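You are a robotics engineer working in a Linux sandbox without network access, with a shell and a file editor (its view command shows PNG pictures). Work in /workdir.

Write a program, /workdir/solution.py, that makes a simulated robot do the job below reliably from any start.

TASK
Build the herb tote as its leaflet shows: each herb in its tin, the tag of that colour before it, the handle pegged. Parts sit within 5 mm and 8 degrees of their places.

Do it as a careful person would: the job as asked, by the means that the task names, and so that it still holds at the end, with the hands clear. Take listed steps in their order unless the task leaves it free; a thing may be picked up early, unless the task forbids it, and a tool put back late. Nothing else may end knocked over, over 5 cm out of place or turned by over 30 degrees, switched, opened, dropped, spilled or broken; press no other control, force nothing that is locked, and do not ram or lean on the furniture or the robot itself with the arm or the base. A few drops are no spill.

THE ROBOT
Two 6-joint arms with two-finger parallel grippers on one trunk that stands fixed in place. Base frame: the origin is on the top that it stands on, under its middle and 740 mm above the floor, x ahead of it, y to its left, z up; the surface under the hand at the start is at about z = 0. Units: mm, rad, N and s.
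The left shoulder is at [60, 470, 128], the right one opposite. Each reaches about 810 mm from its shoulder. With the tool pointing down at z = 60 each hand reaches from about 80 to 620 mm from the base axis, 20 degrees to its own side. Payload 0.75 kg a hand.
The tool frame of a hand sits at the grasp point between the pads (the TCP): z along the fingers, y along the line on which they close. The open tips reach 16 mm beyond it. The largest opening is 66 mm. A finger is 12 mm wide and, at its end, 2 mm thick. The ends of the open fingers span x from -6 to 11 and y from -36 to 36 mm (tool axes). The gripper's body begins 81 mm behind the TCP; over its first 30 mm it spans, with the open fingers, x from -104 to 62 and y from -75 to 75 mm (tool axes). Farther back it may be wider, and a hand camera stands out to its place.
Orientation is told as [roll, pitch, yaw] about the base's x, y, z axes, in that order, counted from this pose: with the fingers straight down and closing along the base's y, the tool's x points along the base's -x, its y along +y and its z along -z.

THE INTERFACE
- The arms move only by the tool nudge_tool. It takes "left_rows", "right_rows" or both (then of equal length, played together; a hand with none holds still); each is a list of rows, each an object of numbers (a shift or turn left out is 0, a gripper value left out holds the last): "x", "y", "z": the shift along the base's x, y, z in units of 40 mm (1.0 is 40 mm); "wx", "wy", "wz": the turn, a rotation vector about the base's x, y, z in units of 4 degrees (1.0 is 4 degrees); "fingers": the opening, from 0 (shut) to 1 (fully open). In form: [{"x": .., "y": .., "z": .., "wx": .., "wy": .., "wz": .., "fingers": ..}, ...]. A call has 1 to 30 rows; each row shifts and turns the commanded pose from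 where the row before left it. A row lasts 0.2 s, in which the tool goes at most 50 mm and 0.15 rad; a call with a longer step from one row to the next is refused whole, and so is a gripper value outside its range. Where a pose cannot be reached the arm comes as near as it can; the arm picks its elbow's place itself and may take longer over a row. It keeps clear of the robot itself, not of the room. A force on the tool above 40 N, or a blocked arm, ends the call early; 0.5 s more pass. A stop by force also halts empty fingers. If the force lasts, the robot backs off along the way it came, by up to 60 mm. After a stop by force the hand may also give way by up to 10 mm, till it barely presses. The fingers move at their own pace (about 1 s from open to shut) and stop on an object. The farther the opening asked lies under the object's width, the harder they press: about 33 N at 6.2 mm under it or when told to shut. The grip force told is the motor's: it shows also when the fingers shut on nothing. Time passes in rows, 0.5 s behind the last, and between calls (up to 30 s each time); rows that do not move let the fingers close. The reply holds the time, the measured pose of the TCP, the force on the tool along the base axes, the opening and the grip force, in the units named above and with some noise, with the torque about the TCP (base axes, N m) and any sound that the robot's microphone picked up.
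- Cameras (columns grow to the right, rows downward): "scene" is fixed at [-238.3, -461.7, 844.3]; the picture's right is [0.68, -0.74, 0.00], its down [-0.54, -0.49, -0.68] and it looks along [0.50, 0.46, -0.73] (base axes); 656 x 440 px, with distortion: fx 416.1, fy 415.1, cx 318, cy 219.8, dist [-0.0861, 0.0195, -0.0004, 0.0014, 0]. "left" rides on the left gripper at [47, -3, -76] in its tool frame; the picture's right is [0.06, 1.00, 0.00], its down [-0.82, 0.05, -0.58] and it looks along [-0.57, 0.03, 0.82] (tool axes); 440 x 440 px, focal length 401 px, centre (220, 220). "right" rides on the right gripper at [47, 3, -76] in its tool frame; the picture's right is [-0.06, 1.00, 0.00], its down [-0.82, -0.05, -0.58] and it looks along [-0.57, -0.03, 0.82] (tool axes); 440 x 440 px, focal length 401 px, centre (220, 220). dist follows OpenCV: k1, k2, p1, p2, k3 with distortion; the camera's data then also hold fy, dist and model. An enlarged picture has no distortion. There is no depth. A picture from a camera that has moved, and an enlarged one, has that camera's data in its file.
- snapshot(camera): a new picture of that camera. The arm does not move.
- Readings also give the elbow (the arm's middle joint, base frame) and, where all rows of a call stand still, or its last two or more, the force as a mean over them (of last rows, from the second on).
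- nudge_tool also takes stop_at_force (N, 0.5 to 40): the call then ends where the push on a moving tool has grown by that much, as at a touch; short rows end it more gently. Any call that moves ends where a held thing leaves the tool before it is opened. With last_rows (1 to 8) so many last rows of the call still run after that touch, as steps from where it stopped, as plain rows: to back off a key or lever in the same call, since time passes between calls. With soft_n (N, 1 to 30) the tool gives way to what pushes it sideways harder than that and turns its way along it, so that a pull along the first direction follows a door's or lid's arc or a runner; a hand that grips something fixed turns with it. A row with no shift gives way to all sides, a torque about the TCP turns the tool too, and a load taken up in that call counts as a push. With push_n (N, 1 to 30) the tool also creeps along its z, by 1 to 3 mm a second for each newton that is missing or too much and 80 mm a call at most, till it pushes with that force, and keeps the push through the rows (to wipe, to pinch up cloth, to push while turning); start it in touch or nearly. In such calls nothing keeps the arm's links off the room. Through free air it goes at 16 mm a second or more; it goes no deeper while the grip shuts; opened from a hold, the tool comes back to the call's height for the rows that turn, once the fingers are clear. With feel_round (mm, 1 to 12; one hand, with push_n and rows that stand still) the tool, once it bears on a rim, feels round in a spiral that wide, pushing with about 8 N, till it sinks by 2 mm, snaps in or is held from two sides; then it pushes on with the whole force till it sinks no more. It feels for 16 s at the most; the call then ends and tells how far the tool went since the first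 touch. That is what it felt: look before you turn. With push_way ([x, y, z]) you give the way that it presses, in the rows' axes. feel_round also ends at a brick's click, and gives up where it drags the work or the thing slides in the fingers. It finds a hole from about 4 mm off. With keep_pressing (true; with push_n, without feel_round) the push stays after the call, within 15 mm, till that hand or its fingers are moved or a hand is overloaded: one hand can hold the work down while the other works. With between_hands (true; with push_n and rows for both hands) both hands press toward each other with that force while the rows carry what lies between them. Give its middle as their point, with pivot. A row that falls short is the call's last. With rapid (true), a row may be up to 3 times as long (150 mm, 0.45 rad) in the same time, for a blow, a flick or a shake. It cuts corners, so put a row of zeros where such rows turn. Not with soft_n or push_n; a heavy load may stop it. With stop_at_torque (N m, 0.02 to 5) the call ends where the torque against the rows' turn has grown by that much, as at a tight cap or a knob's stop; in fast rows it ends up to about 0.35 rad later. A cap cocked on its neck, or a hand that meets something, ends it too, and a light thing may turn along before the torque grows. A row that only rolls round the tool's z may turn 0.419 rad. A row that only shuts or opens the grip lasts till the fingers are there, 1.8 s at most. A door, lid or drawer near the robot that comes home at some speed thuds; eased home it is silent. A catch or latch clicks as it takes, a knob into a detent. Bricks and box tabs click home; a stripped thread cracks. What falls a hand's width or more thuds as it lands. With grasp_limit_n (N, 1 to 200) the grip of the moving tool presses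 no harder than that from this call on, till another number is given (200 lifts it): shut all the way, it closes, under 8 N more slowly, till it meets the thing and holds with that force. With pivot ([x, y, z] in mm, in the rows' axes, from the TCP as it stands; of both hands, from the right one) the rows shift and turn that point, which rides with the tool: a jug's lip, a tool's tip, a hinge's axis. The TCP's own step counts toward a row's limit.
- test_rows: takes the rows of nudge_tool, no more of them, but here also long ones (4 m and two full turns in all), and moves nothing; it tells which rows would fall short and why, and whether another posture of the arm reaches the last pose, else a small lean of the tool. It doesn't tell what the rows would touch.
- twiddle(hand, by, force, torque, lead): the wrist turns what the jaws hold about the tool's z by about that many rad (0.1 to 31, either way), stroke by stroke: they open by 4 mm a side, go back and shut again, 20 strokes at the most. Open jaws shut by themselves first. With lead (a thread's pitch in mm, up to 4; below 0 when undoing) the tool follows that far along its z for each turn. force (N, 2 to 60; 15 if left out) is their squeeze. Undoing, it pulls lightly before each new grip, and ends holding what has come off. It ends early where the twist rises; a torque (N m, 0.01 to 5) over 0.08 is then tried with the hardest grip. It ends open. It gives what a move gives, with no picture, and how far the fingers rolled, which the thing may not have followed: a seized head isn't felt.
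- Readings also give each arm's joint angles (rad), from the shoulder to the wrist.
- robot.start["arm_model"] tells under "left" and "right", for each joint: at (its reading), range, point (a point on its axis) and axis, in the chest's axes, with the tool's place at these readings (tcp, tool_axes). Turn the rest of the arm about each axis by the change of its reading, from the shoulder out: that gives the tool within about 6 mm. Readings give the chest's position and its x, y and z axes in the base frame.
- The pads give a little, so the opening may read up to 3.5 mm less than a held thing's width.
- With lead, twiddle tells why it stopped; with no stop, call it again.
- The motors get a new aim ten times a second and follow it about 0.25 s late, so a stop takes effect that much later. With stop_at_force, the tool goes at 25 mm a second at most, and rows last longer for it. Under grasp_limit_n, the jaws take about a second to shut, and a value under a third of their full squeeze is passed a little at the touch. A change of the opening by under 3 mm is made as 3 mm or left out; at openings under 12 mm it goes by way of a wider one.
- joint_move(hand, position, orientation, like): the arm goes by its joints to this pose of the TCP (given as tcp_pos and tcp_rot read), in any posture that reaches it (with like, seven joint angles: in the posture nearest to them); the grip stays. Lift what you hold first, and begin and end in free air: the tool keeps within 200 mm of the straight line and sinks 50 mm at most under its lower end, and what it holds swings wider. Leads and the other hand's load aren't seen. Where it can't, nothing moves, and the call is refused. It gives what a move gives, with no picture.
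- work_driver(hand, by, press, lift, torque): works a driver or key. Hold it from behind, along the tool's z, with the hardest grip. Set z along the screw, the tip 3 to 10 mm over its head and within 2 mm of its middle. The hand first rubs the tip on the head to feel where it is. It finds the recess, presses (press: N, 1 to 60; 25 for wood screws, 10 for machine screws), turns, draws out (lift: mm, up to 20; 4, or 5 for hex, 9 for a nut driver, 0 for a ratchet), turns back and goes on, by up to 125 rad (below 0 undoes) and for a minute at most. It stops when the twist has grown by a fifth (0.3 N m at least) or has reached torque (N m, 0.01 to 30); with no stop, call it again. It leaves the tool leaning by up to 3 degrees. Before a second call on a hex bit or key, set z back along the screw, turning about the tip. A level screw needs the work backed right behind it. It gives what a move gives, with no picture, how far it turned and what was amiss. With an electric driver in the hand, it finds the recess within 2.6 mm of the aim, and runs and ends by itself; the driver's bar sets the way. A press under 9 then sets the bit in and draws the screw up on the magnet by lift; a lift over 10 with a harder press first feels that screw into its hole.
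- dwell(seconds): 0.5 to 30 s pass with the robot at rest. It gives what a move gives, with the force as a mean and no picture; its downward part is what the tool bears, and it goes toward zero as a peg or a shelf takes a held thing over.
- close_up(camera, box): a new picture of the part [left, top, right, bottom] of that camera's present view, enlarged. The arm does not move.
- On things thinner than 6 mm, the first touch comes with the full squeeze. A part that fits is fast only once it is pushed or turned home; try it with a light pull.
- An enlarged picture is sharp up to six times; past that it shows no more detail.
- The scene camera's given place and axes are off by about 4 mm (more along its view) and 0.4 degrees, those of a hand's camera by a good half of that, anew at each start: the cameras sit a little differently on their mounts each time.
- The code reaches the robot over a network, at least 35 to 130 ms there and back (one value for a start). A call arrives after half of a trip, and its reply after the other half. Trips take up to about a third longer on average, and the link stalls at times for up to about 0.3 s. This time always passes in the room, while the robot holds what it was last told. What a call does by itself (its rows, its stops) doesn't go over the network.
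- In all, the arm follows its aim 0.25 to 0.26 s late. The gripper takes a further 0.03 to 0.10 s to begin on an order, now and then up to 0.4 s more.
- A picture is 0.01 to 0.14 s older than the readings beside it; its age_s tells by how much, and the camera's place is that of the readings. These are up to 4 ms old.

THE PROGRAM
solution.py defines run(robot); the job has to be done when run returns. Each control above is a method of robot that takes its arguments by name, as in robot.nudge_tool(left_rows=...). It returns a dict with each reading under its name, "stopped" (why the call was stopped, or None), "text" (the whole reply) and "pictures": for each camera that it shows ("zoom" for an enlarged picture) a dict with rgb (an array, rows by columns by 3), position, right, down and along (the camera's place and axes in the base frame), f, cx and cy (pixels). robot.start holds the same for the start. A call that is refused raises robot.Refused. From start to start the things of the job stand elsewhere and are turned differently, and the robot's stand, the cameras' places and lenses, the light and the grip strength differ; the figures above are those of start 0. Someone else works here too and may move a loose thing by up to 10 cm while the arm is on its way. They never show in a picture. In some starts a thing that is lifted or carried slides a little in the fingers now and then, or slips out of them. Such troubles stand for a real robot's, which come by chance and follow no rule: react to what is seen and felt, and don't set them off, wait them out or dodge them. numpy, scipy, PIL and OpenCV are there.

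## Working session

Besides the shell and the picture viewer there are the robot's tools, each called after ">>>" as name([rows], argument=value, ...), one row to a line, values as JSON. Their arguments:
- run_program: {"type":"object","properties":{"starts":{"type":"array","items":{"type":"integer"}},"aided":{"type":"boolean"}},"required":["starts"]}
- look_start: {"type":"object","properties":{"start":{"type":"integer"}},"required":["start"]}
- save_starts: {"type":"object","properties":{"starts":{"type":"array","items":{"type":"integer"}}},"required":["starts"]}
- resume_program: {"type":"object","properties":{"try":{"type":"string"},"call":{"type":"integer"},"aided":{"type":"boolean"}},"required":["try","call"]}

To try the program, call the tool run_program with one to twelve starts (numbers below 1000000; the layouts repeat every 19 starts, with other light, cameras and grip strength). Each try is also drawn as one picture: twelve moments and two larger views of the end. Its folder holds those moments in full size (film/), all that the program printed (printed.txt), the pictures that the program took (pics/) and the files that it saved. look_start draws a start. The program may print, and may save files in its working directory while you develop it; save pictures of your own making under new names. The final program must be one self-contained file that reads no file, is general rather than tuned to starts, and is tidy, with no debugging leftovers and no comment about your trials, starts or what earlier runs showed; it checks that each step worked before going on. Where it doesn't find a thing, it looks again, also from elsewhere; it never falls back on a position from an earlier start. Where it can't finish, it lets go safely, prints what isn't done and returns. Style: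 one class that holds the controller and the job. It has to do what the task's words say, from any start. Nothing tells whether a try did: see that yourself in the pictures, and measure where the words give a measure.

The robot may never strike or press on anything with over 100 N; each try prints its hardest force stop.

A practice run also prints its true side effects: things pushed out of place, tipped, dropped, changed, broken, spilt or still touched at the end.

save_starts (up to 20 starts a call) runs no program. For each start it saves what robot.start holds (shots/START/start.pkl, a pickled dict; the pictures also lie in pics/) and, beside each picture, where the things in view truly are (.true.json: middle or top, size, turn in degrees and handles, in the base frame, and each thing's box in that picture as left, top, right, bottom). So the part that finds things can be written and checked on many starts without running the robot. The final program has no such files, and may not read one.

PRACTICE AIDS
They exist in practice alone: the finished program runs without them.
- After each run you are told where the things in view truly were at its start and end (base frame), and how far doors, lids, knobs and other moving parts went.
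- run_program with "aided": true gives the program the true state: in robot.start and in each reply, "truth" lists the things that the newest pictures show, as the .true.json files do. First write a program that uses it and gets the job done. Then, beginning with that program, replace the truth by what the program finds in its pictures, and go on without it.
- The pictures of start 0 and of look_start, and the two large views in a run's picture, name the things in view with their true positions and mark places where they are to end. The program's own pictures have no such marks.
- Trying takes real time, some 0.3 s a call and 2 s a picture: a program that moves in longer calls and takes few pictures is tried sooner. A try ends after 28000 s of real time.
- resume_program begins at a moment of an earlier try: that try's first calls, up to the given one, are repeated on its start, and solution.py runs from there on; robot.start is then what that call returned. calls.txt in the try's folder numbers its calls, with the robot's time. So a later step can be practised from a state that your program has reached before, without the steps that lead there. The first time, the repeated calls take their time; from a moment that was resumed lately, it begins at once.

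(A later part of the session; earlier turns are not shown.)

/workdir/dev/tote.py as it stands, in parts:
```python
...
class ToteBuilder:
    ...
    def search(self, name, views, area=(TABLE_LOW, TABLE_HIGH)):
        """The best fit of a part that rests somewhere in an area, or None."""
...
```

View /workdir/view/a.png

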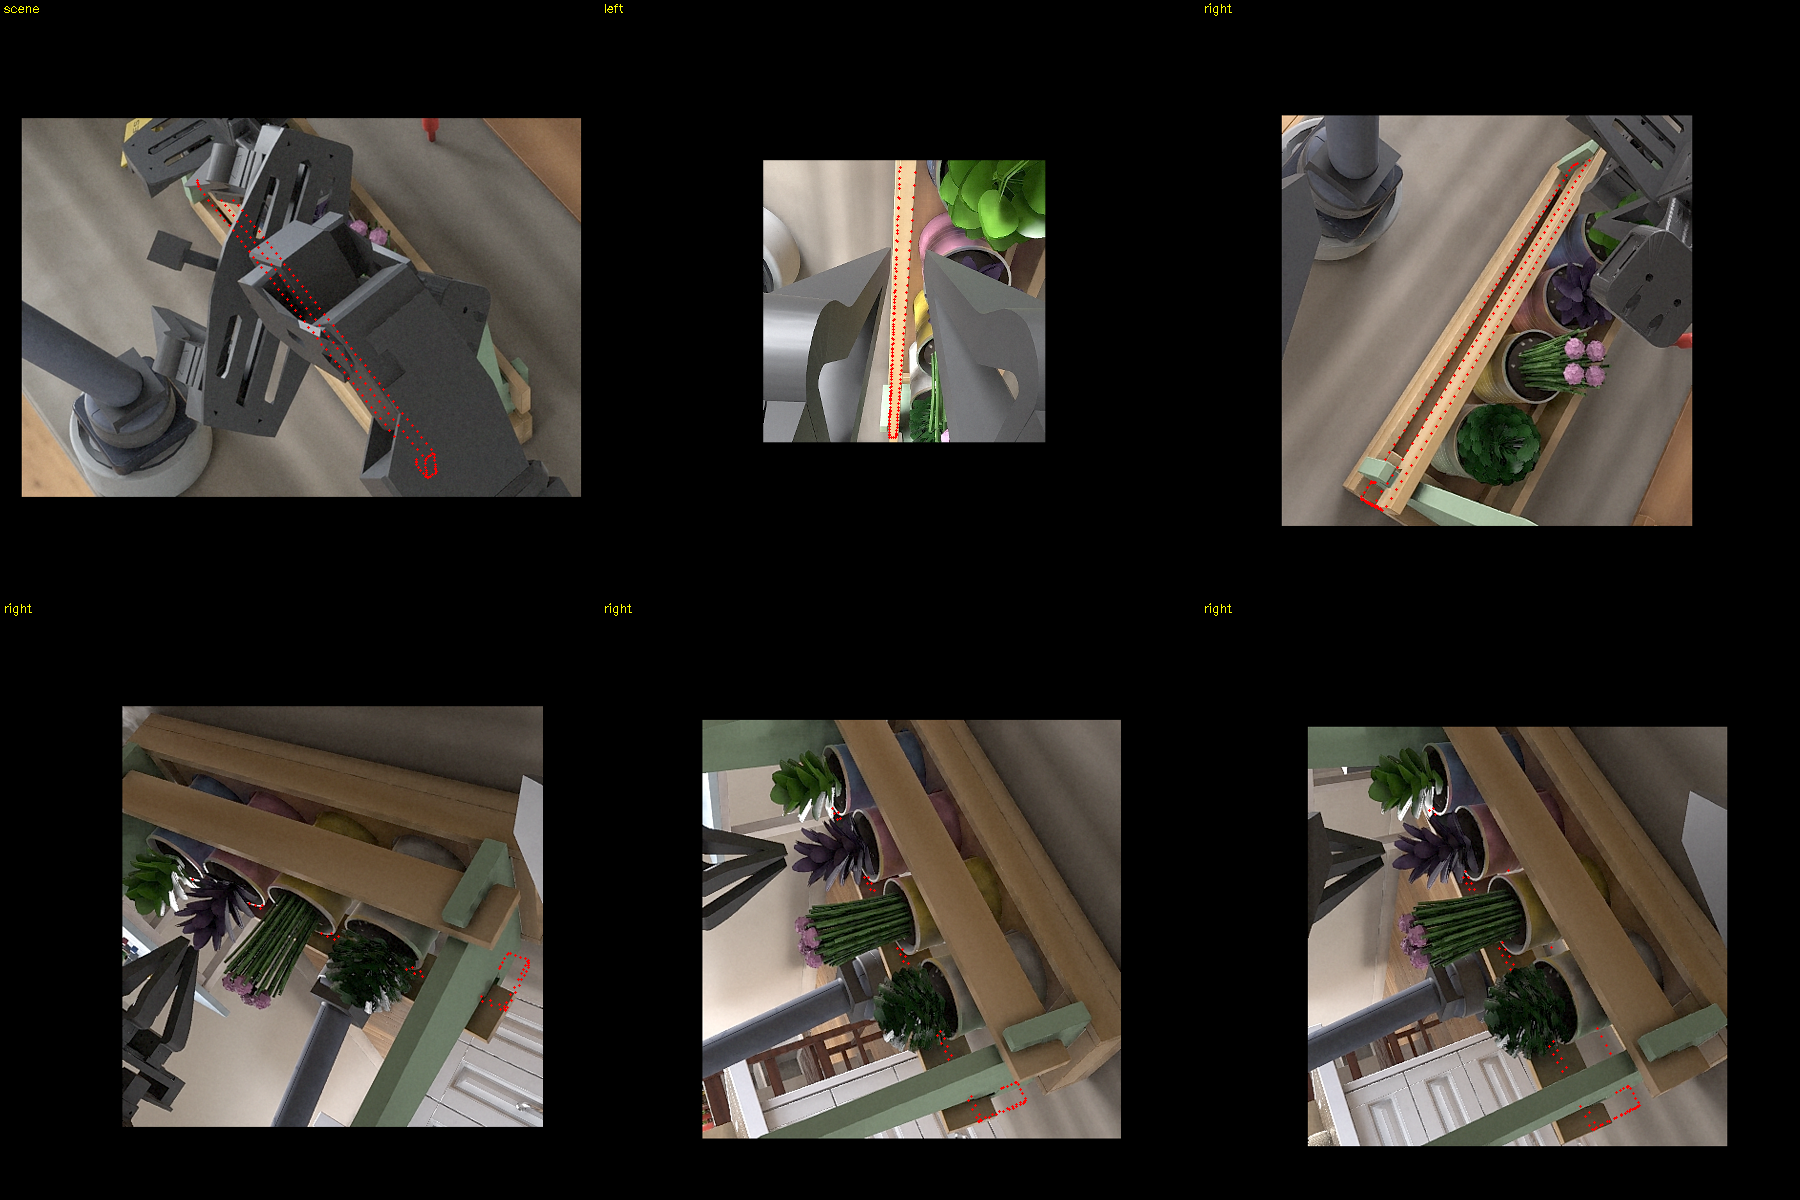

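```bash
cd /workdir; f(){ awk -v a=$2 -v b=$3 '$1>=a && $1<=b' runs/032_start$1/log.txt | grep -v "settle\|fingers" | sed 's/\[floor.*//; s/\[board 1.*//' | cut -c1-170; echo; }; f 63 1085 1165; f 73 890 955; f 63 1320 1362
```

```text
1088  126     fit#118 slrlll [slat 2 s0.70 n1091 d[ 0.4 -0.3 -0.4  0.2 -0.3 -0. ]] 
1088  127    line_up slat 2 = 1.10
1099  127    peck [-0.5  0.  -9.8] [-0.8  0.  -4.6] F [ 0.6 -2.9  2.1]
1099  127    advance short -1.1 err [-0.2  0.3 -1.1 -1.  -0.4 -0.1] F [ 0.6 -2.9  2.1] w 32.8
1102  127    fit#119 slr [slat 2 s0.73 n490 d[ 0.   0.8  0.6 -0.2 -0.3  0. ]] 
1113  128    peck [ -0.3  -0.2 -13.2] [-0.5 -0.2 -6.9] F [ 0.  -3.4  1.7]
1113  128    advance short -3.5 err [-0.1  0.3 -3.5 -1.2  0.2 -0.1] F [ 0.  -3.4  1.7] w 32.8
1116  128    fit#120 slr [slat 2 s0.74 n475 d[ 0.2  0.2  0.1 -0.1 -0.1 -0. ]] 
1127  129    peck [-1.1 -0.5 -7.5] [ 0.3 -0.5 -4.7] F [ 0.4 -2.7  3.2]
1127  129    advance short -0.5 err [ 0.6  0.1 -0.5 -0.5 -0.2  0.5] F [ 0.4 -2.7  3.2] w 32.8
1130  130    fit#121 slr [slat 2 s0.72 n491 d[ 0.1  0.2 -0.1 -0.1 -0.   0. ]] 
1141  130    peck [-1.  -0.7 -6.9] [-0.2 -0.7 -3.7] F [-0.6  0.6  1.3]
1141  130    advance short 0.2 err [ 0.   0.1  0.2 -0.6 -1.1  0.2] F [-0.6  0.6  1.3] w 32.8
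1144  131    fit#122 slr [slat 2 s0.74 n461 d[ 0.5 -0.1  0.1 -0.  -0.  -0.1]] 
1145  131    advance short 2.0 err [ 0.   1.1  1.9 -0.3 -0.5 -0.1] F [ 0.  -4.5  4.2] w 32.8
1148  132    fit#123 slr [slat 2 s0.75 n461 d[-0.3  0.   0.   0.   0.   0.1]] 
1148  132   < insert True
1148  132   > let_go right
1151  132  > is_home slat 2
1163  133   fit#124 slrlll [slat 2 s0.40 n674 d[ 2.8 -1.4  0.7 -0.   0.1 -0.1]] 
1163  135   fit#125 slrlll [slat 2 s0.74 n713 d[-0.  -0.1 -0.2 -0.   0.   0. ]] 
1163  135   misfit slat 2 = 13.50 0.00
1163  135  < is_home False
1163  135  TROUBLE slat 2 it did not come to rest in its place
1163  135  > locate slat 2

 895   97    fit#106 slr [slat 1 s0.77 n428 d[ 0.9  0.4  0.6 -0.2  0.3 -0.1]] 
 895   97   line_up slat 1 = 1.90
 895   97   > insert slat 1 left  0.40
 907   99     fit#107 slrrrr [slat 1 s0.67 n752 d[ 0.1  0.4  0.9 -0.1 -0.3 -0.2]] 
 907  100    line_up slat 1 = 2.71
 918  100    peck [-1.1  1.1 -5.4] [-0.4  1.1 -7. ] F [-1.   1.2 -0.3]
 918  100    advance short -1.2 err [ 0.3 -0.2 -1.2  0.3  0.6  0.1] F [-1.   1.2 -0.3] w 7.0
 921  100    fit#108 slr [slat 1 s0.71 n275 d[ 0.4 -0.5 -0.8 -0.1  0.   0.2]] 
 932  101    peck [-0.9  1.  -4.6] [-0.5  1.  -6.6] F [-0.2  0.1  2.1]
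 932  101    advance short -0.5 err [ 0.1 -0.3 -0.5  0.4  0.2  0.1] F [-0.2  0.1  2.1] w 7.0
 935  101    fit#109 slr [slat 1 s0.72 n258 d[-0.1  0.2  0.1  0.1  0.3  0. ]] 
 936  102    advance short 1.3 err [ 0.   1.3  1.3 -0.2  0.   0.1] F [ 5.4 -4.7  2. ] w 7.0
 939  102    fit#110 slr [slat 1 s0.72 n259 d[ 0.1 -0.5  0.2  0.1  0.1  0. ]] 
 939  103   < insert True
 939  103   > let_go left
 942  103  > is_home slat 1
 953  104   fit#111 slrlll [slat 1 s0.29 n879 d[-1.   1.5 -1.4 -0.2  0.2  0.4]] 
 953  106   fit#112 slrlll [slat 1 s0.72 n974 d[ 0.   1.4  0.5 -0.   0.  -0. ]] 
 953  106   misfit slat 1 = 13.61 0.01
 953  106  < is_home False
 953  106  TROUBLE slat 1 it did not come to rest in its place
 953  106  > locate slat 2

1329  151     fit#141 slrll [blue tag s0.67 n326 d[-0.1  0.2  0.7 -0.1 -0.2  1.1]] [slat 2 s0.74 n199 d[ 0.9 -0.  -0.3 -0.   0.1 -0. ]] 
1329  151    line_up blue tag = 4.61
1334  151    peck [-1.  -0.8 -7.7] F [-0.6 -1.2  2. ]
1334  151    advance short -2.7 err [-0.1  0.2 -2.7 -0.3 -0.1 -0.3] F [-0.6 -1.2  2. ] w 2.8
1337  151    fit#142 slr [blue tag s0.73 n176 d[-0.3  0.3 -0.2  0.  -0.7 -0.6]] [slat 2 s0.73 n104 d[ 0.2 -0.5  0.1 -0.1 -0.   0. ]] 
1341  151    peck [ 0.7  0.7 -4.6] F [-1.  -2.5  0.5]
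1341  151    advance short 0.5 err [ 0.3  0.3  0.5 -0.4  0.5 -0.2] F [-1.  -2.5  0.5] w 2.8
1344  151    fit#143 slr [blue tag s0.75 n173 d[ 0.1 -0.1  0.2  0.  -0.1  0. ]] [slat 2 s0.71 n107 d[ 0.6 -0.2  0.2 -0.1 -0.  -0.1]] 
1345  151    advance short -0.7 err [-0.6 -1.1 -0.7 -0.3 -0.   0.1] F [ 4.2  9.3 -0.3] w 2.8
1348  151    fit#144 slr [blue tag s0.74 n178 d[ 0.  -0.2 -0.1 -0.1  0.1 -0.1]] [slat 2 s0.71 n113 d[ 0.5 -0.  -0.  -0.1  0.1  0. ]] 
1348  151   < insert True
1348  151   > let_go right
1351  151  > is_home blue tag
1359  152   fit#145 slrll [blue tag s0.77 n386 d[ 0.1 -3.2  0.9  0.2  0.5  0.1]] [slat 2 s0.76 n282 d[-0.2  0.5 -0.3 -0.  -0.1 -0.1]] 
1359  152   misfit blue tag = 3.90 0.01
1359  152  < is_home False
1359  152  TROUBLE blue tag it did not come to rest in its place
1359  152  > locate pink tag
```

```bash
cd /workdir; f(){ awk -v a=$2 -v b=$3 '$1>=a && $1<=b' runs/032_start$1/log.txt | sed 's/\[floor.*//; s/\[board 1.*//' | cut -c1-190; echo; }; f 58 1325 1356; f 58 1480 1530;  f 58 1800 1864
```

```text
1328  119   fit#142 slrlllrrr [pink tag s0.70 n929 d[-0.1 -1.7  1.2 -0.  -2.   0.1]] [slat 2 s0.74 n533 d[ 0.3  0.   0.3 -0.1  0.  -0.1]] 
1328  119   misfit pink tag = 2.07 0.04
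1328  119  < is_home True
1328  119  CHECKPOINT pink tag 1328
1328  119  > locate yellow tag
1343  121   find yellow tag True [120.5 342.4   8.2] up [-0. -1. -0.]
1343  121  misfit yellow tag = 345.09 2.21
1343  121  plan yellow tag give 0 (10.1, ['left w38 k0.0 at[-13.  -2.   0.] z[0.5 0.9 0. ]', 'right w3 k0 at[17. -2. 13.] z[-0.2  0.  -1. ]'])
1343  121  > pick yellow tag left 
1344  121   fingers left 54.0 -> 54.0 0.0
1346  121   settle left = 0.45
1347  121   fit#143 l [yellow tag s0.88 n66 d[ 0.5  0.3  0.3 -0.6  1.5  0. ]]
1348  121   settle left = 0.97
1349  121   fit#144 l [yellow tag s0.90 n56 d[-0.1  0.  -0.1 -0.   0.3 -0.1]]
1349  121   settle left = 0.51
1353  121   advance short 4.0 err [ 2.  -0.   3.5  0.   0.4  0. ] F [ 0.5 -0.5  1.1] w 54.0
1354  121    !! nudge_tool None left hand out of reach, approached as far as the arm can: row 1 (row 1: the arm would meet the robot's body; short by 4.0 mm and 0.035 rad)
1354  121   settle left = 4.01
1355  121  TROUBLE yellow tag the fingers met something
1355  121  > locate white tag

1492  129   find yellow tag True [120.7 342.4   7.8] up [-0. -1. -0.]
1492  129  misfit yellow tag = 344.25 2.21
1492  130  plan yellow tag give 0 (10.8, ['left w38 k0.0 at[-13.  -2.   0.] z[0.5 0.9 0. ]', 'right w3 k0 at[17. -2. 13.] z[-0.2  0.  -1. ]'])
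1492  130  > pick yellow tag left 
1493  130   fingers left 54.0 -> 54.0 0.0
1495  130   settle left = 0.80
1496  130   fit#156 l [yellow tag s0.84 n88 d[ 0.1  0.3 -0.2  0.4 -0.1  0. ]]
1497  130   settle left = 0.82
1498  130   fit#157 l [yellow tag s0.81 n91 d[-0.4 -0.  -0.  -0.6 -0.3 -0. ]]
1501  130   settle left = 0.57
1502  130   advance short 19.7 err [ 8.7 -0.5 17.8 -0.1 -0.5 -0.2] F [1.2 0.1 2.7] w 54.0
1503  130  TROUBLE yellow tag the fingers met something
1503  130  > locate yellow tag
1517  131   find yellow tag True [120.6 342.7   7.6] up [-0. -1. -0.]
1517  131  misfit yellow tag = 344.59 2.22
1517  133  plan yellow tag give 0 (11.9, ['left w44 k0.0 at[ 0. -2. 12.] z[ 0.   0.9 -0.5]', 'right w44 k0 at[  0.  -2. -12.] z[0.  0.2 1. ]', 'left w44 k0 at[ 0. -2. 12.] z[ 0.   0.2 -1. ]'
1517  133  > pick yellow tag left 
1518  133   fingers left 60.0 -> 59.7 0.0
1521  133   settle left = 0.98
1522  133   fit#158 l [yellow tag s0.88 n69 d[-0.  -0.7  0.4  0.7  0.8 -0.1]]
1523  133   settle left = 1.20
1524  133   fit#159 l [yellow tag s0.89 n75 d[ 0.2  0.2 -0.1 -0.2 -0.4  0.1]]
1526  133   settle left = 0.62
1529  133   advance short 1.4 err [ 0.5 -1.3  0.9  0.2  0.1 -0. ] F [ 0.2 -3.7 -0.2] w 59.7

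1801  154     fit#183 slr [handle s0.72 n235 d[-0.3 -0.5  0.3  0.1 -0.6 -0.4]] 
1801  154    line_up handle = 1.18
1802  154    settle left = 0.95
1802  154    advance short -0.6 err [ 0.1 -0.6  0.2  0.1  0.5 -0.3] F [-1.8  4.7 -2.6] w 17.1
1805  155     fit#184 slr [handle s0.70 n235 d[-0.1  0.2  0.4  0.1 -0.4  0.1]] 
1805  155    line_up handle = 1.37
1806  155    settle left = 0.60
1806  155    advance short -0.4 err [ 0.4 -0.4  0.4  0.1  0.1 -0.1] F [-2.6  5.9 -2.9] w 17.1
1809  155     fit#185 slr [handle s0.65 n239 d[-0.1 -0.2  0.3  0.1 -0.3  0.2]] 
1809  156    line_up handle = 0.79
1809  156   < thread True
1809  156   > shuffle left
1818  157    fit#186 slrrr [handle s0.60 n690 d[ 0.6  0.9 -0.6 -0.   0.4 -0. ]] 
1825  158    settle left = 0.95
1831  159    fit#187 slrr [handle s0.63 n660 d[-0.3  0.5  0.7  0.1  0.4  0.1]] 
1841  159    settle left = 1.16
1846  160    fit#188 slrr [handle s0.63 n638 d[-0.1 -0.6  0.4 -0.1  0.1 -0.1]] 
1854  161    settle left = 0.92
1854  161   > let_go left
1855  161    fingers left 34.0 -> 33.8 0.0
1856  161  > is_home handle
1862  162   fit#189 slrl [handle s0.66 n680 d[0.2 1.3 0.5 0.  0.2 0. ]] 
1862  163   misfit handle = 2.35 0.01
1862  163  < is_home False
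1862  163  TROUBLE handle it did not come to rest in its place
1862  163  > locate handle
```

```bash
cd /workdir; cat > dev/hs.py <<'E'
import re,glob,sys,collections,numpy as np
S=collections.defaultdict(list)
for f in sorted(sum((glob.glob(f'/workdir/runs/{r}_start*/log.txt') for r in sys.argv[1:]),[])):
    cur=None
    for l in open(f):
        m=re.search(r'> is_home (.*)',l)
        if m: cur=m.group(1).strip(); last=None
        m=re.search(r'fit#(\d+) \w+ \[([a-z 12]+?) s([\d.]+) n(\d+)',l)
        if m and cur: last=(float(m.group(3)),int(m.group(4)),f.split('/')[3][:13],m.group(1),m.group(2))
        m=re.search(r'misfit .* = ([\d.]+)',l)
        if m and cur: mis=float(m.group(1))
        if '< is_home' in l:
            if 'True' in l: S[last[4].rstrip(' 12').split()[-1]].append(last[:4]+(mis,))
            cur=None
for k,v in S.items():
    v.sort(); a=np.array([x[0] for x in v]); m=np.array([x[4] for x in v]); print(k,len(v),np.percentile(a,[5,25,50]).round(2),'misfit',np.percentile(m,[50,90,99]).round(1),[x[:4] for x in v[:3]])
E
python3 dev/hs.py 025 028 032
```

```text
holder 36 [0.67 0.7  0.71] misfit [0.9 1.3 1.5] [(0.66, 467, '028_start29', '11'), (0.67, 383, '028_start28', '8'), (0.67, 475, '025_start25', '16')]
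board 72 [0.57 0.6  0.61] misfit [0.8 1.1 1.4] [(0.55, 710, '032_start75', '37'), (0.56, 615, '028_start29', '19'), (0.56, 704, '028_start27', '30')]
tin 287 [0.68 0.72 0.74] misfit [0.8 1.4 2.4] [(0.61, 240, '028_start29', '49'), (0.63, 191, '032_start57', '69'), (0.65, 241, '028_start29', '57')]
slat 66 [0.68 0.72 0.74] misfit [0.9 1.3 1.7] [(0.45, 536, '032_start70', '115'), (0.63, 887, '028_start29', '112'), (0.67, 616, '028_start31', '125')]
tag 232 [0.67 0.7  0.72] misfit [1.6 2.9 3.4] [(0.45, 250, '025_start26', '206'), (0.5, 485, '025_start26', '208'), (0.62, 515, '025_start26', '227')]
handle 88 [0.6  0.63 0.66] misfit [1.7 2.8 3.1] [(0.58, 725, '028_start31', '206'), (0.59, 493, '032_start60', '190'), (0.6, 605, '028_start21', '195')]
peg 109 [0.7  0.75 0.78] misfit [0.6 0.9 2.1] [(0.62, 84, '028_start33', '187'), (0.62, 89, '025_start26', '214'), (0.62, 111, '032_start74', '224')]
```

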